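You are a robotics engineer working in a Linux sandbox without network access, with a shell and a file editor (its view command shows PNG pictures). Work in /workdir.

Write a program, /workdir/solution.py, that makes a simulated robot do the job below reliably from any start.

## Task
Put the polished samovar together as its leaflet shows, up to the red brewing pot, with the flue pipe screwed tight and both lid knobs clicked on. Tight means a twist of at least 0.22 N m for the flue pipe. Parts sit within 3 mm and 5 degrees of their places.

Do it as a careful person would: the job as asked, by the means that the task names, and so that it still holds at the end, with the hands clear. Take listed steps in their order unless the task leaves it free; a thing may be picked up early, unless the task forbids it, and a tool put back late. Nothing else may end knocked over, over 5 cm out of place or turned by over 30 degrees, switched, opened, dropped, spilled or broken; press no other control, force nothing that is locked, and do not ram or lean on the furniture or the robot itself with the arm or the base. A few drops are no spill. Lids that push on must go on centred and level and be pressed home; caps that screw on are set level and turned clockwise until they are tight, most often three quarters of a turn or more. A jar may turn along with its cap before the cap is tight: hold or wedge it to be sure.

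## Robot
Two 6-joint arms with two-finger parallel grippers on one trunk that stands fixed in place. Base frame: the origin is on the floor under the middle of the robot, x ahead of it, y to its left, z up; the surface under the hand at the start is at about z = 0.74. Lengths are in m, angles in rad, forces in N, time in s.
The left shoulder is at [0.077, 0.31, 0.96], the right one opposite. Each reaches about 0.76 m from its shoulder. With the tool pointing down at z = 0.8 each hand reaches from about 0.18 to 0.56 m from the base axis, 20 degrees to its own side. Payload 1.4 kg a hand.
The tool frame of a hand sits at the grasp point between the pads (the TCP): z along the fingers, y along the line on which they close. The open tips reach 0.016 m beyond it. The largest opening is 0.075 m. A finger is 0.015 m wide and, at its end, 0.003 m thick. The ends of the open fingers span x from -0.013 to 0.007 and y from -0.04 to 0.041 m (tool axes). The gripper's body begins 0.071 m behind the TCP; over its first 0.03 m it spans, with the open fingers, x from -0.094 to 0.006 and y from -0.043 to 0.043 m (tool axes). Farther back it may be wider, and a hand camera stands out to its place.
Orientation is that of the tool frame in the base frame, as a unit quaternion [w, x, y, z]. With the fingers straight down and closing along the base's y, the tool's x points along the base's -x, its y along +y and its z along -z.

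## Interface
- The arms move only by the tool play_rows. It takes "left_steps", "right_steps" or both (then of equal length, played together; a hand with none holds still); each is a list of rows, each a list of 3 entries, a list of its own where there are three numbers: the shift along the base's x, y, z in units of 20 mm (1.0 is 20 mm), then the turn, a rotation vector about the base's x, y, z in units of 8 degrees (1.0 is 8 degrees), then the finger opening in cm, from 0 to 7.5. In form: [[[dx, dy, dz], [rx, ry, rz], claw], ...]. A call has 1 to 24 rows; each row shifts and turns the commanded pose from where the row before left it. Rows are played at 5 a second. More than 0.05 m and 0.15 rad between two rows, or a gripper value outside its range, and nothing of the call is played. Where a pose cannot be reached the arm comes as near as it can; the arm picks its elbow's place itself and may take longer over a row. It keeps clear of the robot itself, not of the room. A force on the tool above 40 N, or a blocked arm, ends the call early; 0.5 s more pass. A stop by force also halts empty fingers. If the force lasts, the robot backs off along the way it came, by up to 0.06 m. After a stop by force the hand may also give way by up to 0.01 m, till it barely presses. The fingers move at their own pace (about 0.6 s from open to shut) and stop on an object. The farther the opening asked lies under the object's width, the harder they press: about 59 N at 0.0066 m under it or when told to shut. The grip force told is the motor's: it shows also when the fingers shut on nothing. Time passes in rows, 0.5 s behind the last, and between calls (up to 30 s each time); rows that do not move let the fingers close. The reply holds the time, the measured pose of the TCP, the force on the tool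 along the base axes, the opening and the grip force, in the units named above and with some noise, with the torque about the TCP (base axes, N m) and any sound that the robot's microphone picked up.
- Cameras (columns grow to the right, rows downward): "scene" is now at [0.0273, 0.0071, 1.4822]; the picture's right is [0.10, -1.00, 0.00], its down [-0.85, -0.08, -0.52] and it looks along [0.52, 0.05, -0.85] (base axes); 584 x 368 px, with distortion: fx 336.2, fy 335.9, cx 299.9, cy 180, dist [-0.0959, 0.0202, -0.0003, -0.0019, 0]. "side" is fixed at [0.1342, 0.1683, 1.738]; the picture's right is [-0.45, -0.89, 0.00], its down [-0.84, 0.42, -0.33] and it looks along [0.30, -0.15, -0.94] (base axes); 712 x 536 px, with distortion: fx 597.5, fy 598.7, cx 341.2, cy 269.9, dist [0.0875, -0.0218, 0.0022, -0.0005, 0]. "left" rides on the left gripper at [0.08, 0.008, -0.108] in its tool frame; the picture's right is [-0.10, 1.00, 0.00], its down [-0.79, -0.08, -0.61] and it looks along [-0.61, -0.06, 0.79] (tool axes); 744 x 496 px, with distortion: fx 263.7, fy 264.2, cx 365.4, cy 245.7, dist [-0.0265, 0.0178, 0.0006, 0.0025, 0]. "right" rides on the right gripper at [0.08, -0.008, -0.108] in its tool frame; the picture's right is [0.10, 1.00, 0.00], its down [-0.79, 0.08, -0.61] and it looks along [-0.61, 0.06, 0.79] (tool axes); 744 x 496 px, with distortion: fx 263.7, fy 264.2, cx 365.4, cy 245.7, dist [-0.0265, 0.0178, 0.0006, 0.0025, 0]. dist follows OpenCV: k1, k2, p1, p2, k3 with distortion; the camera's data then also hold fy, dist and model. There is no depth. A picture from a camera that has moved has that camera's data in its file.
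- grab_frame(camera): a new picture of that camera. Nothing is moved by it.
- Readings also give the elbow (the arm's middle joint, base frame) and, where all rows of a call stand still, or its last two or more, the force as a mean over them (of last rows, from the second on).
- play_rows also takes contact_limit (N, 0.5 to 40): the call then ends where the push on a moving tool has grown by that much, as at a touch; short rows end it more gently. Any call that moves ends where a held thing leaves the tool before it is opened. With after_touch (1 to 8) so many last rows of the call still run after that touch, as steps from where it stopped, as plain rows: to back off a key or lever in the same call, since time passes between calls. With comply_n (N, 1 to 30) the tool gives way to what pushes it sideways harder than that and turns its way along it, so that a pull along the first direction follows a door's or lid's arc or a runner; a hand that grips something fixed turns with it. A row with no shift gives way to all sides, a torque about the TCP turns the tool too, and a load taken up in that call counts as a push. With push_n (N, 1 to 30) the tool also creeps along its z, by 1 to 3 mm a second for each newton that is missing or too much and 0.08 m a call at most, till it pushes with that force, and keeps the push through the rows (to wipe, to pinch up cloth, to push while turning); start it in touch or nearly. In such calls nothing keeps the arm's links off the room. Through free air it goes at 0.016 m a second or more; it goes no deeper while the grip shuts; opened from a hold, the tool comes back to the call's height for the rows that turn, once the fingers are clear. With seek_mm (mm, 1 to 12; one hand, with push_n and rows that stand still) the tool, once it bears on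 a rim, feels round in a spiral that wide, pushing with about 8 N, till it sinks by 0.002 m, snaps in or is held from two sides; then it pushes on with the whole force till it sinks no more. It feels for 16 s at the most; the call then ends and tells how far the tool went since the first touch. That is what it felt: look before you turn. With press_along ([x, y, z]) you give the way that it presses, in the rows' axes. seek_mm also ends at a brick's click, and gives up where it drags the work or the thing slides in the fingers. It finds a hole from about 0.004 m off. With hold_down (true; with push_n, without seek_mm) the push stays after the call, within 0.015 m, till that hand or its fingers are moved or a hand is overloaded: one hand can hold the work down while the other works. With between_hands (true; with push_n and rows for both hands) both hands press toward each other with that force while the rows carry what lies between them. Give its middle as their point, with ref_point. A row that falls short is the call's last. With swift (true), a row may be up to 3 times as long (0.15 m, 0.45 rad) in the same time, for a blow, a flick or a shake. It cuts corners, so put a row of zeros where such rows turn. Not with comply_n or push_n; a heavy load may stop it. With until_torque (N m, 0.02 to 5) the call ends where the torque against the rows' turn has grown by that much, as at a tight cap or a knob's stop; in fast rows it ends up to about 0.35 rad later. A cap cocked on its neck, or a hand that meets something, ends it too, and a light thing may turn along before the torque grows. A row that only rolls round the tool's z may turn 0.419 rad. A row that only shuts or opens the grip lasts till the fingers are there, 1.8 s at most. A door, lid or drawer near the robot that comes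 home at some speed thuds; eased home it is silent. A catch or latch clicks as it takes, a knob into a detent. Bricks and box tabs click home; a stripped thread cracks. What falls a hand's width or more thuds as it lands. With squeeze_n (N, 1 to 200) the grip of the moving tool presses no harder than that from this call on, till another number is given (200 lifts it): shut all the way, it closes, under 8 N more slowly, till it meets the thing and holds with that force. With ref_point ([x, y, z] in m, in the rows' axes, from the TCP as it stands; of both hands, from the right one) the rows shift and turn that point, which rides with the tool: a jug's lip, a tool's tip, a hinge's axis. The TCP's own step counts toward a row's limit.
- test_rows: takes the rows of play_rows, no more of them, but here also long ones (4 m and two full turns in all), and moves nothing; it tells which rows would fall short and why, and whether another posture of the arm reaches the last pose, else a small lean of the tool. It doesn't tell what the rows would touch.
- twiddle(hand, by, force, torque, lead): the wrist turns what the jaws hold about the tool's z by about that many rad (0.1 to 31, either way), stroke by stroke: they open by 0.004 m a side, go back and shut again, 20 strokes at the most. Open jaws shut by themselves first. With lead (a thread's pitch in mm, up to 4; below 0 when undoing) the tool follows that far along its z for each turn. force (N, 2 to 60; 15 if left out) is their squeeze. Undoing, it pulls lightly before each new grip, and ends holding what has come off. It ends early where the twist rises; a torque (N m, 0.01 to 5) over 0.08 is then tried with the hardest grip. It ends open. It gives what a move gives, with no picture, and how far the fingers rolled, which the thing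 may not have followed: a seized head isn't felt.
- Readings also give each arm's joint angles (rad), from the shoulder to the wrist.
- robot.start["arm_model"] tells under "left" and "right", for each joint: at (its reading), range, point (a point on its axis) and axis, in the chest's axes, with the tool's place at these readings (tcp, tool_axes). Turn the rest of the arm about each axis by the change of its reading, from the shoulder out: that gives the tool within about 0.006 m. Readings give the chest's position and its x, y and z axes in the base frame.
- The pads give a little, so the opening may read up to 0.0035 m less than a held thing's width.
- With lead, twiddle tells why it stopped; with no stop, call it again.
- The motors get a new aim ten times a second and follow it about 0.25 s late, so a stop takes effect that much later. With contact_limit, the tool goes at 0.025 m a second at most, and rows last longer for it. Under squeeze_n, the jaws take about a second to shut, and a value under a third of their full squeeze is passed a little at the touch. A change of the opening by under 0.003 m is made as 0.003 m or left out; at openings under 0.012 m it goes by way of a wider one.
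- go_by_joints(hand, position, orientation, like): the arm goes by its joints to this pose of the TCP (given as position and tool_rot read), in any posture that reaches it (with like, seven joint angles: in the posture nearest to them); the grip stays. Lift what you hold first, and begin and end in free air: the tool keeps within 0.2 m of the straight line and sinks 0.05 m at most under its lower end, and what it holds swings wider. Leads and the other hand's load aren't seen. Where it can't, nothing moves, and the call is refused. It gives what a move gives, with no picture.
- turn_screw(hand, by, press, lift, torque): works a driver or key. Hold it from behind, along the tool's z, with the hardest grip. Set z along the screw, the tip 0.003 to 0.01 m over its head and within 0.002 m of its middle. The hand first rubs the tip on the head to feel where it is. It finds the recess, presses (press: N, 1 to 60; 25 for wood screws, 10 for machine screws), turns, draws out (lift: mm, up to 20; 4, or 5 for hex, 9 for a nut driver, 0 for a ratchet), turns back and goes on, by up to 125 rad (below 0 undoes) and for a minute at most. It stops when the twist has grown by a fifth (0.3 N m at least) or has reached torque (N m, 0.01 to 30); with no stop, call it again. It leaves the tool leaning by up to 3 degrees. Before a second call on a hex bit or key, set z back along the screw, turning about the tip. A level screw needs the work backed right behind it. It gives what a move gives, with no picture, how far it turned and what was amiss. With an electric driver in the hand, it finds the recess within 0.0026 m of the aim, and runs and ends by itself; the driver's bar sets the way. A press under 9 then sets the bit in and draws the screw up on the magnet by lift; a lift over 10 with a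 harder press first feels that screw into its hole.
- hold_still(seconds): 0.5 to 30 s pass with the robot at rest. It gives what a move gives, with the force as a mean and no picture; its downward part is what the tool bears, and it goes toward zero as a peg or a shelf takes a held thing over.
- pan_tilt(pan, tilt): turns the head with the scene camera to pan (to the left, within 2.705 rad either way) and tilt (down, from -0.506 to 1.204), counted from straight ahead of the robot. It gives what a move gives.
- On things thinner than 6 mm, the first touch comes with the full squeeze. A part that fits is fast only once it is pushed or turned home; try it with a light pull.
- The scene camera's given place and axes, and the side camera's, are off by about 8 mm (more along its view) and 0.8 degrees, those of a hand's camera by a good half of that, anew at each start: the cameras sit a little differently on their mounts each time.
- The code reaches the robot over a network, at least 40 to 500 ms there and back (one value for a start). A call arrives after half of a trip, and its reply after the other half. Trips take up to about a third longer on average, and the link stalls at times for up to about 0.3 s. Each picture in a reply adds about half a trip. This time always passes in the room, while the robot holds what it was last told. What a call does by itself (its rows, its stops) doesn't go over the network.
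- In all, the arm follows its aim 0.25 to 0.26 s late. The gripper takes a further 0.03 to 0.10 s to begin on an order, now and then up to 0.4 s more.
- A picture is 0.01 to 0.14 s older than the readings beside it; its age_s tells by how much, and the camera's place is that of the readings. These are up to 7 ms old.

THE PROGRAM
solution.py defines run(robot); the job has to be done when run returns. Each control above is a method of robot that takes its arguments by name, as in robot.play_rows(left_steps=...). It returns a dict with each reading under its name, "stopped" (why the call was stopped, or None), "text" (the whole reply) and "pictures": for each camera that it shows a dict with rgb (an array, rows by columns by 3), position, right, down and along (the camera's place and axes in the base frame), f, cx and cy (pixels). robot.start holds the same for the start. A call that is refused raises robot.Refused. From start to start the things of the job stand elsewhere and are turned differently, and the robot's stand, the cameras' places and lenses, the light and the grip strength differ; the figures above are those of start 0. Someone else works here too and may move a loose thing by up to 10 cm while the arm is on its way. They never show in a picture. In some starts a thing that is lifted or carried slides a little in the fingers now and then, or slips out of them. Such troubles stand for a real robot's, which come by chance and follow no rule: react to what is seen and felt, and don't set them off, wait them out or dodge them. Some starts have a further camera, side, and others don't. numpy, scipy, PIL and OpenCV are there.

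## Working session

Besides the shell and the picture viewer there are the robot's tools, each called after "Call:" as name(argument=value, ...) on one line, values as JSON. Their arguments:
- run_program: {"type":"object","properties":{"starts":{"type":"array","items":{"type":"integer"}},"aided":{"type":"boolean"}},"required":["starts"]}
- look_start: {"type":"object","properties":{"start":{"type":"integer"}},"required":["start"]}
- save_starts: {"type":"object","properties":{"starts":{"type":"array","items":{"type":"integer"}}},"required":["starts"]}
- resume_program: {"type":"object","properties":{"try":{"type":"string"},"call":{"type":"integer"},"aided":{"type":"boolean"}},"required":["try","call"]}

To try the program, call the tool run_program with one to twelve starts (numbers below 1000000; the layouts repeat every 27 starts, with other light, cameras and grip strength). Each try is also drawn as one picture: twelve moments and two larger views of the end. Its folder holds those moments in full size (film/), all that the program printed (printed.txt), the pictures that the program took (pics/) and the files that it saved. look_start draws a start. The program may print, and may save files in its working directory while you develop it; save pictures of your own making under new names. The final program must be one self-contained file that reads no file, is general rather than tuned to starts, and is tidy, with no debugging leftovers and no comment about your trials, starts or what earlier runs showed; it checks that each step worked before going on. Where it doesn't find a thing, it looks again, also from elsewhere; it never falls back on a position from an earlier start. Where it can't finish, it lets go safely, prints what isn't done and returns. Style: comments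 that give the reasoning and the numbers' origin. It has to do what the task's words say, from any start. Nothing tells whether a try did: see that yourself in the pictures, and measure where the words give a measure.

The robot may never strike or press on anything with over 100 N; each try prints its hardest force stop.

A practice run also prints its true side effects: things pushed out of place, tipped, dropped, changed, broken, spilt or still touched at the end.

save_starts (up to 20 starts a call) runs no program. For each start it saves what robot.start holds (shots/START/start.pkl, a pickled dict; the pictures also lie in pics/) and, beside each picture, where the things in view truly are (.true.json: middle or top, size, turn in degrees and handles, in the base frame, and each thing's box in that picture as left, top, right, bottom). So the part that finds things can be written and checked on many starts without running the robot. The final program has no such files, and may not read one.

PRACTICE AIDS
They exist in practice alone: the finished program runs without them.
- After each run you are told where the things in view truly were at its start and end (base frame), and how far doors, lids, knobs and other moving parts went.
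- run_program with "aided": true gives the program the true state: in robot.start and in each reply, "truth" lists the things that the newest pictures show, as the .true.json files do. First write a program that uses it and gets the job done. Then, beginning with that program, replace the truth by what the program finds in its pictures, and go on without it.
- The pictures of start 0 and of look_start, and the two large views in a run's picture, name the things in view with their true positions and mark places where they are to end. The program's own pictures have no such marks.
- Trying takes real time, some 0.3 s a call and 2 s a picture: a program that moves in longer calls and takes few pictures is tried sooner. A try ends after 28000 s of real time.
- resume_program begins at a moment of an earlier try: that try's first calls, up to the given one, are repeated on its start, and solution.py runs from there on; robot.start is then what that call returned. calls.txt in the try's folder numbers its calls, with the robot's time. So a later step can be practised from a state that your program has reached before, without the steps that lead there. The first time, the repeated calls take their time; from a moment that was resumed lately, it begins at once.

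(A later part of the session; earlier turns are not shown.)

```bash
cd /workdir && cat src/d_shapes.py src/e_picture.py
```

```text
# ----------------------------------------------------------------------------
# The parts' shapes (mm), as measured in close views of the hand cameras. Each
# stands on z = 0 and is turned as the leaflet's view from above shows it.
# ----------------------------------------------------------------------------

def tube(finish, knots):
    """Rods through (x, y, z, radius) knots."""
    return [rod(finish, a[:3], b[:3], a[3], b[3]) for a, b in zip(knots, knots[1:])]


def foot_shape():
    plate = [(0, 9), (56, 9), (60, 10.9), (60, 14.8), (42.2, 19.9), (28.3, 26.7), (29, 28.5), (29, 30), (22, 30),
             (22, 38.1), (20.1, 40.1), (4.7, 40.1, STEEL), (4.7, 71, STEEL), (3.7, 72, STEEL), (0, 72)]
    pad = [(0, 0), (5.8, 0), (8.4, 3), (8.4, 10), (0, 10)]
    return Shape(Lathe(BRASS, plate), *(Lathe(BLACK, pad, 46.2 * rot_z(k * np.pi / 2) @ EX) for k in range(4)))


def ring_shape():
    return Shape(Lathe(BRASS, [(23.4, 0), (27, 0), (27, 24), (23.4, 24), (22.8, 22), (22.8, 2)]))


def urn_shape():
    outside = [(6, 7), (28.5, 7), (29.5, 0), (33, 0), (33, 7.6), (48.4, 12.9), (54.7, 21.6), (58.5, 39.7),
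               (58.5, 100.8), (59.2, 101), (59.2, 109), (60, 110), (60, 112)]
    inside = [(r, z, TIN) for r, z in ((56.4, 112), (56.2, 42), (51, 25), (44, 16), (30, 11))] + [(6, 11, BLACK)]
    hook = ([(53.5, 71.8), (77.4, 81.5), (77.4, 97.8), (53.5, 97.8)],
            list(itertools.product((77.4, 84.7), (81.5, 87))), list(itertools.product((84.7, 91), (81.5, 97.8))))
    hooks = [Hull(BRASS, [(sx * x, sy * y, z) for x, z in piece for y in (19.7, 22.3)])
             for piece in hook for sx in (-1, 1) for sy in (-1, 1)]
    barrel = [(0, 21.8), (7.4, 21.8), (9.4, 23.8), (9.4, 46.2), (6.3, 46.2), (5.8, 44.7), (5.8, 25), (0, 25)]
    spout = [(0, -93, 33.5, 3.6), (0, -102.5, 33.5, 3.6), (0, -108.4, 28.6, 3.6), (0, -111.2, 17.3, 3.6)]
    return Shape(Lathe(BRASS, outside + inside), *hooks, Lathe(BRASS, barrel, (0, -86, 0)),
                 rod(BRASS, (0, -56, 33.5), (0, -79, 33.5), 5.1), *tube(BRASS, spout))


def pipe_shape():
    return Shape(Lathe(STEEL, [(0, 20, BLACK), (5, 20, BLACK), (5, 0), (17, 0), (17, 134), (16, 136),
                               (14.4, 136, BLACK), (14.4, 30, BLACK), (0, 30)]))


def handle_shape():
    """Unlike the others it lies along z, with its middle at 0."""
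    half = [(8.5, 7.1), (7.9, 13), (5.7, 18.2)]
    return Shape(Lathe(BLACK, [(0, -27, BRASS), (2.8, -27, BRASS), (2.8, -18.2), *((r, -z) for r, z in half[::-1]),
                               *half, (2.8, 18.2, BRASS), (2.8, 27, BRASS), (0, 27)]))


def key_shape():
    stem = [(0, 0), (3.8, 0), (4.8, 1), (4.8, 19), (8.5, 19), (8.5, 20.7), (4, 23.2), (0, 23.2)]
    loop = [(2.3, -2.4), (7.2, -2.4), (7.2, 2.4), (2.3, 2.4)]
    return Shape(box(BRASS, (-4.1, 4.1), (-2.4, 2.4), (22, 43)), Lathe(BRASS, stem),
                 *(Lathe(BRASS, loop, (x, 0, z), EY) for x, z in ((-8.4, 36.9), (8.4, 36.9), (0, 47.8))))


def lid_shape():
    plate = [(18.4, 9.3), (49, 4), (49, 0), (53, 0), (53, 6), (60, 6), (60, 8.3), (40, 11.6), (22, 16), (22, 26), (18.4, 26)]
    pin = [(0, 9), (6.4, 9), (6.4, 13), (2.6, 13), (2.6, 20.5), (1.9, 21.5), (0, 21.5)]
    return Shape(Lathe(BRASS, plate), Lathe(BRASS, pin, (-44, 0, 0)), Lathe(BRASS, pin, (44, 0, 0)))


def knob_shape():
    return Shape(Lathe(BLACK, [(0, 0), (6.4, 0), (8.6, 7), (8.9, 13), (8.2, 16.5), (4.5, 18.8), (0, 19)]))


def crown_shape():
    return Shape(Lathe(BRASS, [(18.3, 0), (22.9, 0), (22.9, 16.5), (29.4, 19.2), (30, 29), (28.3, 29), (27, 22), (17.7, 22)]))


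def pot_shape():
    outside = [(0, 0), (25, 0), (25, 8.2), (30.9, 15), (33.9, 23), (35.2, 31), (33.3, 40), (29.7, 48), (22, 54.9), (22, 58)]
    inside = [(r, z, TIN) for r, z in ((19, 58), (19, 52), (32, 36), (30, 18), (20, 4), (0, 4))]
    spout = [(-33, 0, 23.6, 7.4), (-45.3, 0, 30.6, 5.4), (-50.4, 0, 46.1, 4.1), (-57.8, 0, 53.6, 3.4)]
    bow = [(x, 0, z, 3.6) for x, z in ((29, 45.5), (44.8, 49.5), (53.9, 45.3), (56.3, 35.3), (53, 27.7), (45.8, 24), (32, 20.6))]
    return Shape(Lathe(RED, outside + inside), *tube(RED, spout), *tube(RED, bow))


def cap_shape():
    return Shape(Lathe(RED, [(0, 0), (16.5, 0), (16.5, 7), (23, 7), (23, 8.4), (13, 13), (4.8, 14.7), (6.3, 18),
                             (7.3, 22), (7.5, 26), (4.4, 28.5), (0, 29)]))


def holder_shape():
    """The handles lie in its forks, at x = 0 and x = 60."""
    fork = ((-11.9, -3.7, 23.6), (-3.7, 3.7, 13.6), (3.7, 11.9, 23.6))
    return Shape(box(WOOD, (-92, 92), (-32, 32), (0, 4.5)), box(WOOD, (-87.6, -48.2), (-19.8, 19.8), (4.5, 26)),
                 *(box(WOOD, (x + a, x + b), (sy * 19.7, sy * 23.4), (4.5, top))
                   for a, b, top in fork for x in (0, 60) for sy in (-1, 1)))


def leaflet_shape():
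    """A board that faces -x and leans back by 28 degrees. Its most colourful drawings serve as marks."""
    def on_board(right, up, out):
        return rot_y(28 * DEG) @ [-out, -right, up]

    def drawing(finish, right, up, half_width, half_height):
        return Hull(finish, [on_board(right + half_width * np.cos(a), up + half_height * np.sin(a), out)
                             for a in np.arange(10) * np.pi / 5 for out in (0, 0.3 + 0.3 * (finish == RED))])
    brass = [(-151, 216, 40, 22), (-50, 233, 14, 12), (50, 227, 14, 14), (-50, 156, 15, 9), (151, 146, 15, 13),
             (49, 43, 17, 27), (151, 61, 24, 24)]
    red = [(49, 80, 10, 10), (151, 61, 14, 14), (-52, 54, 12, 9), (-52, 23, 20, 12), (-152, 68, 7, 7)]
    board = Hull(WHITE, [on_board(*corner) for corner in itertools.product((-210, 210), (3, 302), (0, -5))])
    return Shape(*(drawing(BRASS, *mark) for mark in brass), *(drawing(RED, *mark) for mark in red), rough=[board])


# ----------------------------------------------------------------------------
# Pictures, and fitting a shape's edges to them
# ----------------------------------------------------------------------------

# Mean and spread of each finish in (log brightness, yellowness, redness), with the table top as white.
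LOOKS, LOOKS_SPREAD = np.array([
    [(-0.3, 0.03, 0.03), (0.45, 0.07, 0.07)],  # room
    [(-0.1, 0, 0), (0.22, 0.02, 0.02)],  # table
    [(-0.35, 0.46, 0.22), (0.5, 0.1, 0.12)],  # brass
    [(-0.6, -0.035, -0.02), (0.42, 0.035, 0.03)],  # steel
    [(-1.15, 0.05, 0.04), (0.45, 0.06, 0.06)],  # tin
    [(-1.25, 0.03, 0.06), (0.35, 0.06, 0.06)],  # black
    [(-0.75, 0.02, 0.68), (0.45, 0.06, 0.25)],  # red
    [(-0.4, 0.2, 0.2), (0.3, 0.04, 0.05)],  # wood
    [(-1.2, -0.02, 0), (0.4, 0.06, 0.06)],  # hand
    [(0, 0.02, 0.01), (0.25, 0.04, 0.04)],  # white
]).transpose(1, 0, 2)


class Picture:
    def __init__(self, data, camera=None):
        self.camera = camera
        self.rgb = rgb = data["rgb"].astype(np.float32)
        self.size = np.array(rgb.shape[1::-1])
        self.focal = np.array([data["f"], data.get("fy", data["f"])])
        self.middle = np.array([data["cx"], data["cy"]])
        self.dist = np.array(data.get("dist", np.zeros(5)), float)
        axes = np.column_stack([data["right"], data["down"], data["along"]])
        self.told = pose(Rotation.from_matrix(axes).as_matrix(), data["position"])
        r, g, b = np.moveaxis(cv2.GaussianBlur(rgb, (0, 0), 0.55) / self._white(), -1, 0)
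        grey = 0.3 * r + 0.59 * g + 0.11 * b
        self.plain = np.dstack([grey, g - b, r - g])
        self.looks = np.dstack([np.log(grey + 0.03), (g - b) / (grey + 0.1), (r - g) / (grey + 0.1)])

    def _white(self):
        """The commonest pale colour where the table should be."""
        pixels = self.grid(8)
        rays = self.rays(pixels) @ self.told[:3, :3].T
        spots = on_level(self.told[:3, 3], rays, TABLE_Z)
        colours = self.rgb[pixels[:, 1], pixels[:, 0]]
        pale = (colours.min(1) > np.maximum(0.65 * colours.max(1), 70)) & (colours.max(1) < 250)
        table = pale & (np.abs(spots[:, :2] - [0.48, 0.2]) < [0.25, 0.55]).all(1)
        colours = colours[table if table.sum() > 150 else pale if pale.any() else slice(None)]
        level = colours.sum(1)
        return np.median(colours[level >= np.median(level)], 0) + 1

    def likeness(self):
        """An image for each finish, 0 to 1: how well it explains a pixel, against the finish that does so best."""
        def odds(mean, sigma):
            off = np.square(cv2.transform(self.looks, np.column_stack([np.diag(1 / sigma), -mean / sigma])))
            return np.square(np.square(5 / (5 + cv2.transform(off, np.ones((1, 3)))))) / float(sigma.prod())

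        images = np.array(list(map(odds, LOOKS, LOOKS_SPREAD)))
        for finish in (BRASS, RED, BLACK):  # the colour of thin parts is blurred with the table's
            images[finish] += 0.4 * odds(LOOKS[[finish, TABLE]].mean(0), LOOKS_SPREAD[[finish, TABLE]].mean(0))
        return images / images.max(0)

    def grid(self, step):
        return np.mgrid[0:self.size[1]:step, 0:self.size[0]:step].reshape(2, -1).T[:, ::-1]

    def project(self, points):
        """Pixels of points given in the camera's frame."""
        xy = np.clip(points[..., :2] / np.maximum(points[..., 2:], 1e-3), -2, 2)
        x, y, r2 = xy[..., 0], xy[..., 1], np.square(xy).sum(-1)
        k1, k2, p1, p2, k3 = self.dist
        bent = np.stack([2 * p1 * x * y + p2 * (r2 + 2 * x * x),
                         p1 * (r2 + 2 * y * y) + 2 * p2 * x * y], -1)
        return (xy * (1 + r2 * (k1 + r2 * (k2 + r2 * k3)))[..., None] + bent) * self.focal + self.middle

    def rays(self, pixels):
        ideal = (np.asarray(pixels, float).reshape(-1, 1, 2) - self.middle) / self.focal
        xy = cv2.undistortPoints(ideal, np.eye(3), self.dist)[:, 0]
        return unit(np.column_stack([xy, np.ones(len(xy))]))

    def holds(self, pixels, border=0):
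        return ((pixels >= border) & (pixels <= self.size - 1 - border)).all(-1)


def on_level(eye, rays, z):
    return eye + rays * ((z - eye[2]) / np.minimum(rays[:, 2:], -1e-6))


def sampled(image, pixels):
    """Interpolated values of an image at an (n, m, 2) array of pixels."""
    return cv2.remap(image, pixels.astype(np.float32), None, cv2.INTER_LINEAR,
                     borderMode=cv2.BORDER_REPLICATE)


class Patch:
    """The pixels that the first `count` of the `placed` shapes should cover, and a band round them
    that should look different."""

    def __init__(self, picture, camera, placed, count):
        skin = np.vstack([apply(inverse(camera) @ T, shape.coarse_skin) for shape, T in placed[:count]])
        corners = np.clip(picture.project(skin), 0, picture.size)
        # The grid does not depend on how a shape is turned, so that turns can be compared closely.
        shape, T = placed[0]
        across = shape.radius * picture.focal[0] / length(apply(inverse(camera) @ T, shape.centre))
        stride = max(round(across / (12 + 150 * shape.radius)), 1)
        (x0, y0), (x1, y1) = corners.min(0) // stride - 3, corners.max(0) // stride + 5
        grid = np.mgrid[x0:x1, y0:y1] * stride
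        pixels = grid.reshape(2, -1).T
        _, finish, owner = cast(camera[:3, 3], picture.rays(pixels) @ camera[:3, :3].T, placed)
        own = (owner >= 0) & (owner < count) & (finish != WHITE) & picture.holds(pixels)
        self.area = own.sum() * stride ** 2
        main = shape.exact[0].finish
        inner, outer = (cv2.dilate(own.reshape(grid.shape[1:]).astype(np.uint8), np.ones((k, k))).ravel() for k in (3, 7))
        keep = own | (outer > inner) & (finish != main) & picture.holds(pixels)
        self.pixels, self.finish = pixels[keep], np.where(own, finish, main)[keep]
        self.own = own[keep]

    def scores(self, likeness, unexplained, shifts):
        """How well the patch matches at each shift; 1 at best."""
        x, y = np.clip((self.pixels[:, None] + shifts).round().astype(int), 0, np.subtract(unexplained.shape[::-1], 1)).T
        return (likeness[self.finish, y, x] * np.where(self.own, unexplained[y, x], -0.6)).sum(1) / (self.own.sum() + 1e-9)


class Outline:
    """The edge points that the first of the `placed` shapes should show in a picture."""

    def __init__(self, picture, camera, placed):
        shape, T = placed[0]
        seen_as = inverse(camera) @ T
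        pixel = length(apply(seen_as, shape.centre)) / picture.focal[0]
        self.spacing = np.clip(shape.radius / pixel / 20, 1.5, 3.5)
        local, ways = shape.edges(inverse(seen_as)[:3, 3], self.spacing * pixel)
        points = apply(seen_as, local)
        keep = picture.holds(picture.project(points), 4) & (points[:, 2] > 0.02)
        local, points, ways = local[keep], points[keep], ways[keep] @ seen_as[:3, :3].T
        pixels, depth = picture.project(points), length(points)
        slope = np.stack([picture.project(points + 1e-5 * e) - pixels for e in np.eye(3)], -1) / 1e-5
        normals = unit(np.einsum("nij,nj->ni", slope, ways)[:, ::-1] * [1, -1])
        rate = np.einsum("ni,nij->nj", normals, slope)  # px along the normal for each m of shift

        # Rays through the point and to either side tell whether it shows, and between what.
        aside = 1.3 * rate / (np.square(rate).sum(1, keepdims=True) + 1)
        rays = unit(np.vstack([points, points - aside, points + aside])) @ camera[:3, :3].T
        t, finish, owner = (a.reshape(3, -1) for a in cast(camera[:3, 3], rays, placed))
        own = owner[1:] == 0
        covered = (t[0] < depth - 1.2 * MM) | (~own & (t[1:] < depth - 2 * MM)).any(0)
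        keep = ~covered & own.any(0)

        self.local, self.pixels, self.normals = local[keep], pixels[keep], normals[keep]
        self.finish = finish[1:, keep]
        self.outward = np.sign(t[2] - t[1])[keep] * (np.abs(t[2] - t[1]) > 3 * MM)[keep]
        rate = rate[keep] @ seen_as[:3, :3]
        self.jacobian = np.hstack([rate, np.cross(self.local, rate)])
        # The mix of the three looks that tells the two sides apart best, scaled to give 1.
        step = LOOKS[self.finish[1]] - LOOKS[self.finish[0]]
        mix = step / np.square(LOOKS_SPREAD[self.finish]).sum(0)
        power = (mix * step).sum(1)
        self.signed = power > 2.5
        self.mix = self.signed[:, None] * mix / (power[:, None] + 1e-9)

    def evidence(self, step, pick=slice(None)):
        """0 to 1: how much a step in the looks is that of the expected edge, and that of any edge."""
        expected = ramp(np.einsum("nmi,ni->nm", step, self.mix[pick]), 0.1, 0.55)
        return expected, ramp(length(step * [1, 2.5, 2.5]), 0.025, 0.14) * np.where(self.signed[pick, None], 0.3, 1)

    def best_shift(self, picture, spread):
        """The shift in pixels that lays the outline best on the picture; `spread` is its covariance."""
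        reach = np.clip(3.5 * np.sqrt(np.diag(spread)), 3, 60)
        stride = np.clip(reach.max() / 20, 1, 2)
        shifts = np.mgrid[-reach[0]:reach[0]:stride, -reach[1]:reach[1]:stride].reshape(2, -1).T
        pick = slice(None, None, len(self.pixels) // 150 + 1)
        pixels, aside = self.pixels[pick, None] + shifts, 2 * self.normals[pick, None]
        found = np.maximum(*self.evidence(sampled(picture.looks, pixels + aside) - sampled(picture.looks, pixels - aside), pick))
        score = np.average(found, 0, np.where(self.signed[pick], 1, 0.3))
        odd = np.einsum("ni,ij,nj->n", shifts, np.linalg.inv(spread + np.eye(2)), shifts)
        return shifts[np.argmax(score - 0.01 * odd)]

    def candidates(self, picture, reach):
        """Offsets along each normal at which the picture has a fitting edge, and their weights."""
        offsets = np.arange(-int(2 * reach) - 4, int(2 * reach) + 5) / 2
        line = self.pixels[:, None] + offsets[:, None] * self.normals[:, None]
        across = self.normals[:, None, ::-1] * [1, -1]
        plain, looks = (sum(sampled(image, line + k * across) for k in (-1, 0, 1)) / 3
                        for image in (picture.plain, picture.looks))
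        # Colour is blurred over some pixels and brightness is not: the one picks, the other places.
        steep = length((plain[:, 2:] - plain[:, :-2]) * [1, 0.8, 0.6])
        left, mid, right = steep[:, 2:-4], steep[:, 3:-3], steep[:, 4:-2]
        wide = self.evidence(looks[:, 8:] - looks[:, :-8])[0]
        narrow = self.evidence(looks[:, 6:-2] - looks[:, 2:-6])[1]
        weight = np.maximum(wide, narrow) * mid / (mid + 0.01 + 0.035 * plain[:, 4:-4, 0])
        weight *= (mid > left) & (mid >= right)
        exact = offsets[4:-4] + np.clip(0.25 * (right - left) / (2 * mid - left - right + 1e-9), -1, 1)
        best = np.argsort(-weight / (1 + (exact / reach) ** 2), 1)[:, :4]
        return np.take_along_axis(exact, best, 1), np.take_along_axis(weight, best, 1)


def matched(offsets, weights, expected, blur):
    """Each point's likely edge offset, and how sure the match is, at a tolerance of `blur` px."""
    near = weights * np.exp(-0.5 * np.square((offsets - expected[:, None]) / blur))
    total = near.sum(1)
    return (near * offsets).sum(1) / (total + 1e-12), total / (total + 0.15)
```

```bash
cd /workdir && cat src/f_world.py src/g_motion.py
```

```text
# ----------------------------------------------------------------------------
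# What is known of the scene. One Kalman filter holds the arms' and cameras'
# calibration together with the parts' poses, so that a hand's place relative to
# a part is known to a fraction of a millimetre though neither is in the room.
# ----------------------------------------------------------------------------

def spread(shift_mm, turn_deg):
    """Six standard deviations, from one or three of each kind."""
    return np.concatenate([np.broadcast_to(shift_mm, 3) * MM, np.broadcast_to(turn_deg, 3) * DEG])


class Body:
    """Something whose pose relative to a parent is estimated. Without a parent it is in the room."""

    def __init__(self, world, parent, local, doubt=None, shape=None):
        self.world, self.parent, self.local, self.shape = world, parent, local, shape
        self.slot = None if doubt is None else world.enrol(self, doubt)

    def pose(self):
        return self.parent.pose() @ self.local if self.parent else self.local

    def sensitivity(self):
        """How the pose changes with each number that the filter estimates."""
        out = (adjoint(inverse(self.local)) @ self.parent.sensitivity() if self.parent
               else np.zeros((6, len(self.world.cov))))
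        if self.slot:
            out[:, self.slot] += np.eye(6)
        return out

    def correct(self, step):
        self.local = nudged(self.local, step)

    def root(self):
        return self.parent.root() if self.parent else self

    def rides_on(self, other):
        return self is other or bool(self.parent and self.parent.rides_on(other))


class Linkage(Body):
    """An arm. Its true tool pose follows from the motors' readings and from `local`: the error of
    its base (6), the joints' offsets (6), their sag under gravity (3) and their present play (6)."""

    PLAY = np.array([0.07, 0.08, 0.08, 0.12, 0.12, 0.2]) * DEG
    BACKLASH = 0.15 * DEG  # of the first joint, either way; gravity takes up that of the others

    def __init__(self, world, side, start):
        doubt = np.concatenate([spread(12, 0.8), np.array([1, 1, 1, 3.5, 3, 3]) * DEG,
                                np.array([0.05, 0.12, 0.3]) * DEG, self.PLAY])
        super().__init__(world, None, np.zeros(21), doubt)
        self.side, self.load, self.q = side, 0.0, joints_read(side, start)
        self.fingers = {sign: Body(world, self, pose(), shape=FINGERS[sign]) for sign in FINGERS}
        self.read(start)
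        self.mount = inverse(forward(side, self.q)) @ Picture(start["pictures"][side]).told
        self.camera = Body(world, self, self.mount, spread((3, 3, 6), 0.45))
        self.q_seen = self.q

    def read(self, reply):
        w, x, y, z = reply[self.side + "_tool_rot"]
        self.read_pose(pose(Rotation.from_quat([x, y, z, w]).as_matrix(), reply[self.side + "_position"]))
        self.width = reply[self.side + "_grip_width"]
        for sign, finger in self.fingers.items():
            finger.local = pose(at=sign * self.width / 2 * EY)

    def read_pose(self, T):
        q = joints_for(self.side, T)
        q[0] = np.clip(self.q[0], q[0] - self.BACKLASH, q[0] + self.BACKLASH)
        self.q = q
        self.torques = gravity_torques(chain(self.side, self.q), self.load)
        self.correct(0)

    def correct(self, step):
        self.local = self.local + step
        root = pose(at=shoulder(self.side))
        self.base = nudged(root, self.local[:6]) @ inverse(root)
        self.frames = self.frames_at(self.q, self.torques)

    def offsets(self, torques):
        return self.local[6:12] + self.local[15:] + np.r_[0, self.local[12:15], 0, 0] * torques

    def frames_at(self, q, torques=None):
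        offsets = self.offsets(self.torques if torques is None else torques)
        return [self.base @ T for T in chain(self.side, q + offsets)]

    def posture(self, T):
        """The readings at which the tool truly is at T."""
        return joints_for(self.side, inverse(self.base) @ T) - self.offsets(self.torques)

    def pose(self):
        return self.frames[-1]

    def sensitivity(self):
        out, joints = np.zeros((6, len(self.world.cov))), jacobian(self.frames)
        out[:, self.slot] = np.hstack([adjoint(inverse(self.pose()) @ self.base @ pose(at=shoulder(self.side))),
                                       joints, joints[:, 1:4] * self.torques[1:4], joints])
        return out

    def renew_play(self):
        """A joint that has moved since the last picture sits elsewhere in its play."""
        moved = np.abs(self.q - self.q_seen)
        kept = np.exp(-moved / 0.03 - moved.max() / 0.3)
        index = np.arange(self.slot.stop - 6, self.slot.stop)
        cov = self.world.cov
        cov[index] *= kept[:, None]
        cov[:, index] *= kept
        cov[index, index] += (1 - kept ** 2) * self.PLAY ** 2
        self.correct(np.r_[np.zeros(15), (kept - 1) * self.local[15:]])
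        self.q_seen = self.q

    def shapes(self, q=None, stalk=True):
        """All that the arm is made of, with poses: as it stands, or in the posture q."""
        frames = self.frames if q is None else self.frames_at(q)
        return ([(finger.shape, frames[-1] @ finger.local) for finger in self.fingers.values()]
                + [(PALM, frames[-1])] + [(CAMERA_STALK, frames[-1])] * stalk
                + [(shape, frames[j]) for j, shape in LIMB_SHAPES])


# A part that is where it is thought to be shows about 0.7 of its edges; up to 0.3 are matched by chance.
FITS, CHANCE = 0.45, 0.3
Trial = collections.namedtuple("Trial", "evidence quality pose state")


class World:
    def __init__(self):
        self.cov = np.zeros((0, 0))
        self.bodies, self.arms, self.things = [], [], []
        self.clutter = []  # clouds of points that stand for things outside the job
        self.heard = ""

    def enrol(self, body, doubt):
        known = len(self.cov)
        self.cov = np.pad(self.cov, (0, len(doubt)))
        self.cov[known:, known:] = np.diag(np.square(doubt))
        self.bodies.append(body)
        return slice(known, len(self.cov))

    def correct(self, step):
        for body in self.bodies:
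            body.correct(step[body.slot])

    def relation(self, base, body):
        """The pose of `body` in the frame of `base` (None: the room), and its sensitivity."""
        if base is None:
            return body.pose(), body.sensitivity()
        T = inverse(base.pose()) @ body.pose()
        return T, body.sensitivity() - adjoint(inverse(T)) @ base.sensitivity()

    def doubt(self, base, body):
        H = self.relation(base, body)[1]
        return np.sqrt(np.diag(H @ self.cov @ H.T))

    def attach(self, body, parent):
        """From now on `body` moves with `parent`; what is known of it is kept."""
        local, H = self.relation(parent, body)
        F = np.eye(len(self.cov))
        F[body.slot] = H
        self.cov = F @ self.cov @ F.T
        body.parent, body.local = parent, local

    def turn(self, body, by):
        """Takes `body` to lie another way round: changed by the pose `by`, in its own axes."""
        A = adjoint(inverse(by))
        self.cov[body.slot] = A @ self.cov[body.slot]
        self.cov[:, body.slot] = self.cov[:, body.slot] @ A.T
        body.local = body.local @ by

    def loosen(self, body, doubt, about=None):
        """Allows for `body` having moved by `doubt`, in the axes of the pose `about`."""
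        A = np.eye(6) if about is None else adjoint(inverse(body.pose()) @ about)
        self.cov[body.slot, body.slot] += A * np.square(doubt) @ A.T

    def reset(self, body, parent, local, doubt, about=None):
        """Forgets what was known of `body`."""
        body.parent, body.local = parent, local
        self.cov[body.slot], self.cov[:, body.slot] = 0, 0
        self.loosen(body, doubt, about)

    def insist(self, base, body, T, doubt, about):
        """Takes it as measured that `body` is at T, relative to `base`, within `doubt` in the axes of `about`."""
        A = adjoint(inverse(about) @ body.pose())
        H = A @ self.relation(base, body)[1]
        gain = np.linalg.solve(H @ self.cov @ H.T + np.diag(np.square(doubt)), H @ self.cov).T
        self.correct(gain @ A @ change_between(body.pose(), T))
        self.shrink(gain @ H @ self.cov)

    def shrink(self, by):
        self.cov = self.cov - (by + by.T) / 2

    def placed(self, camera, first=None):
        """Every shape that `camera` may see, with its pose."""
        bodies = [first] * bool(first) + [thing for thing in self.things if thing.found and thing is not first]
        return ([(body.shape, body.pose()) for body in bodies] + [(TRUNK, pose())]
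                + [item for arm in self.arms for item in arm.shapes(stalk=camera is not arm.camera)])

    def outline(self, picture, body):
        return Outline(picture, picture.camera.pose(), self.placed(picture.camera, body))

    def state(self):
        return self.cov.copy(), [(body.parent, body.local) for body in self.bodies]

    def restore(self, state):
        self.cov = state[0].copy()
        for body, (parent, local) in zip(self.bodies, state[1]):
            body.parent, body.local = parent, local
        for arm in self.arms:
            arm.correct(0)

    def trials(self, pictures, body, guesses):
        """Fits `body` to some pictures once for each of `guesses`, and gives the outcomes, the best first.
        A guess changes what is assumed beforehand, and returns by how much better its fit has to be."""
        before, trials = self.state(), []
        for guess in guesses:
            handicap = guess()
            qualities, counts = np.array([self._fit(picture, body) for picture in pictures]).T
            if counts.any():
                quality = np.average(qualities, weights=np.sqrt(counts))
                trials.append(Trial((quality - handicap - CHANCE) * counts.sum(), quality, body.pose(), self.state()))
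            self.restore(before)
        return sorted(trials, key=lambda trial: -trial.evidence)

    def sight(self, pictures, body, guesses=(lambda: 0,)):
        """Corrects the estimate by the best of the trials, if that fits. Gives its quality,
        or None if too little of the body is in view to tell."""
        for best in self.trials(pictures, body, guesses):
            if best.quality > FITS:
                self.restore(best.state)
            return best.quality

    def _fit(self, picture, body):
        """The quality of the fit to one picture, and how much it counts."""
        camera, outline = picture.camera, self.outline(picture, body)
        if len(outline.pixels) < 12:
            return 0, 0
        seen_as, H = self.relation(camera, body)
        prior, total = H @ self.cov @ H.T + 1e-12 * np.eye(6), np.zeros(len(self.cov))

        # Far from its expected place, a body is first looked for as a whole.
        middle = outline.local.mean(0)
        moves = [picture.project(apply(nudged(seen_as, 1e-5 * e), middle)) for e in np.eye(7, 6)]
        A = (np.array(moves[:6]) - moves[6]).T / 1e-5
        left = prior
        if np.trace(A @ prior @ A.T) > 2 ** 2:
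            weight = np.linalg.inv(A @ prior @ A.T + 0.3 * np.eye(2))
            total = self.cov @ H.T @ A.T @ weight @ outline.best_shift(picture, A @ prior @ A.T)
            left = prior - prior @ A.T @ weight @ A @ prior
            self.correct(total)
            outline = None
        J = (outline or self.outline(picture, body)).jacobian
        blur = np.clip(1.5 * np.sqrt(np.sum(J @ left * J) / max(len(J), 1)), 1.4, 5)

        while blur > 0.5:
            outline = outline or self.outline(picture, body)
            if len(outline.pixels) < 12:
                return 0, 0
            # Three more unknowns take up what all edges share: a shift and a swelling, in pixels.
            J = np.column_stack([outline.jacobian, outline.normals, outline.outward])
            H = self.relation(camera, body)[1]
            stiff = np.diag(np.r_[np.zeros(6), 1 / 0.15 ** 2, 1 / 0.15 ** 2, 1 / 0.2 ** 2])
            stiff[:6, :6] = np.linalg.inv(H @ self.cov @ H.T + 1e-12 * np.eye(6))
            offsets, weights = outline.candidates(picture, 2.5 * blur + 1.5)
            now = fit = np.r_[H @ total, 0, 0, 0]
            # Edges are good to about 0.45 px, the shapes to 0.2 mm, and errors are alike over some 12 px.
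            variance = (0.45 ** 2 + np.square(0.2 * MM * length(J[:, :3]))) * 12 / outline.spacing
            for tolerance in np.repeat([blur, max(0.7 * blur, 0.6)], 4):
                found, sure = matched(offsets, weights, J @ (fit - now), tolerance)
                w = sure * np.where(outline.signed, 1, 0.4) / variance
                information = stiff + J.T * w @ J
                fit = np.linalg.solve(information, J.T @ (w * (found + J @ now)))
            gain = self.cov @ H.T @ stiff[:6, :6]
            self.correct(gain @ fit[:6] - total)
            total = gain @ fit[:6]
            telling = np.where(outline.signed, 1, 0.25)
            blur, outline = blur / 2, None
        odd = fit[:6] @ stiff[:6, :6] @ fit[:6]
        learnt = np.linalg.inv(stiff[:6, :6]) - np.linalg.inv(information)[:6, :6]
        self.shrink(gain @ learnt @ gain.T)
        return np.average(sure, weights=telling) * ramp(odd, 90, 40), telling.sum()


# ----------------------------------------------------------------------------
# Moving an arm
# ----------------------------------------------------------------------------

class Setback(Exception):
    """A step has not worked; it may be tried again."""


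class Arm(Linkage):
    # The joints are springs (N m / rad), and friction holds them this far (rad) behind their command.
    STIFFNESS = np.array([80, 80, 80, 10, 10, 10])
    FRICTION = np.array([0.007, 0.015, 0.008, 0.005, 0.005, 0.005])

    def __init__(self, robot, world, side):
        super().__init__(world, side, robot.start)
        world.arms.append(self)
        self.robot, self.reply = robot, robot.start
        self.command, self.sent = self.q, forward(side, self.q)
        self.lag = np.array([self.FRICTION, -self.FRICTION])  # as learnt, for each way of turning
        self.opening = 75 * MM
        self.held = self.grip = None

    def mirrored(self, posture):
        """A posture of the left arm, as this arm takes it."""
        return posture * [SIDES[self.side], 1, 1, 1, SIDES[self.side], SIDES[self.side]]

    def take_in(self, reply):
        self.reply = reply
        self.world.heard += str(reply.get("heard") or "")
        for arm in self.world.arms:
            arm.read(reply)

    def send(self, postures, **options):
        """Commands these postures, one a row."""
        for first in range(0, len(postures), 24):
            rows = []
            for self.command in postures[first:first + 24]:
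                # The robot rounds each row, so they are rounded here and the rest is carried on.
                T = forward(self.side, self.command)
                shift = (T - self.sent)[:3, 3].round(4)
                turn = vector_of(T[:3, :3] @ self.sent[:3, :3].T).round(3)
                self.sent = pose(rot_of(turn) @ self.sent[:3, :3], self.sent[:3, 3] + shift)
                rows.append([(shift / 0.02).tolist(), (turn / (8 * DEG)).tolist(),
                             float(np.clip(100 * self.opening, 0, 7.5))])
            self.take_in(self.robot.play_rows(**{self.side + "_steps": rows}, **options))
            if why := self.reply["stopped"]:
                self.resume()
                raise Setback(why)
            if self.has_dropped():
                raise Setback(f"{self.held} has slipped out")

    def has_dropped(self):
        return self.held and self.width < self.grip.width / 3

    def resume(self):
        """Rows are relative, so after a stop the command is made a known pose again."""
        self.command = self.q + self.yield_to(self.q)
        self.sent = forward(self.side, self.command)
        x, y, z, w = Rotation.from_matrix(self.sent[:3, :3]).as_quat().tolist()
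        try:
            self.take_in(self.robot.go_by_joints(
                hand=self.side, position=self.sent[:3, 3].tolist(), orientation=[w, x, y, z],
                like=self.reply[self.side + "_joint angles"]))
        except self.robot.Refused:
            pass  # the stop has left the command near the tool, and the lag that is learnt takes up the rest

    def yield_to(self, q, push=0.0):
        """How far the joints give way under the load, and when it is pressed down with `push` N."""
        frames = self.frames_at(q)
        up, wrench = frames[-1][2, :3], np.zeros(6)
        if self.held:
            for force, spot in ((9.81 * self.load, self.held.shape.centre), (-push, np.zeros(3))):
                wrench += force * np.r_[up, np.cross(apply(self.held.local, spot), up)]
        return jacobian(frames).T @ wrench / self.STIFFNESS

    def follow(self, postures, pace, push=0.0, learn=False, **options):
        """Goes through the postures at `pace` m a row, leading each joint by its friction."""
        way = np.vstack([self.q, postures])
        turning = np.clip(np.diff(way, axis=0) / 1.5e-3, -1, 1)
        aims = [q + self.yield_to(q, push) + self.lag[0] * (1 + t) / 2 + self.lag[1] * (1 - t) / 2
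                for q, t in zip(way[1:], turning)]
        aims = np.clip(aims, JOINT_LOW - [0, 0, 0.1, 0, 0, 0], JOINT_HIGH)
        self.send(paced(self.side, np.vstack([self.command, aims]), pace), **options)
        if learn:
            self.lag += 0.5 * np.clip(way[-1] - self.q, -0.015, 0.015) * [turning[-1] == 1, turning[-1] == -1]
            self.lag = np.clip(self.lag, -0.04, 0.04)

    def line(self, A, B):
        """Postures along the straight way of the tool from A to B."""
        shift, turn = (B - A)[:3, 3], vector_of(B[:3, :3] @ A[:3, :3].T)
        shares = np.linspace(0, 1, int(max(length(shift) / 0.015, length(turn) / 0.1)) + 2)[1:]
        return [self.posture(pose(rot_of(s * turn) @ A[:3, :3], A[:3, 3] + s * shift)) for s in shares]

    def glide(self, T, pace=8 * MM, **options):
        """Moves the tool straight to T."""
        postures = self.line(self.pose(), T)
        if slack(postures[-1]) < -0.03:
            raise Setback("the hand cannot reach there")
        self.follow(postures, pace, **options)

    def settle(self, T, within=0.6 * MM, tries=4):
        """Moves the tool straight to T in free air, and again until it is there."""
        spot = self.held.local[:, 3] if self.held else [0, 0, 0, 1]
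        for _ in range(tries):
            self.glide(T, learn=True)
            if length((T - self.pose()) @ spot * [1, 1, 0.35, 0]) < within:
                break

    def set_opening(self, opening, step=75 * MM):
        """Moves the fingers, by `step` at a time."""
        for self.opening in np.linspace(self.opening, opening, int(abs(opening - self.opening) / step) + 2)[1:]:
            self.send([self.command])

    def bear_down(self, push):
        """Rests the held thing where it is, and presses on it with `push` N."""
        self.follow([self.q], 5 * MM, push=9.81 * self.load + push)


def refined(postures, step):
    return np.vstack([postures[:1]] + [np.linspace(a, b, int(np.abs(b - a).max() / step) + 2)[1:]
                                       for a, b in zip(postures, postures[1:])])


def paced(side, postures, pace):
    """One posture a row, along straight lines in joint space."""
    fine = refined(postures, 0.04)
    tools = [forward(side, q) for q in fine]
    steps = np.array([change_between(A, B) for A, B in zip(tools, tools[1:])])
    rows = np.r_[0, np.maximum(length(steps[:, :3]) / pace, length(steps[:, 3:]) / 0.105).cumsum()]
    # Start and stop gently; the fastest row is then 1.3 times the mean, still under 0.15 rad.
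    share = np.linspace(0, 1, int(rows[-1]) + 2)[1:]
    marks = rows[-1] * (share - 0.3 * np.sin(2 * np.pi * share) / (2 * np.pi))
    return np.column_stack([np.interp(marks, rows, joint) for joint in fine.T])
```

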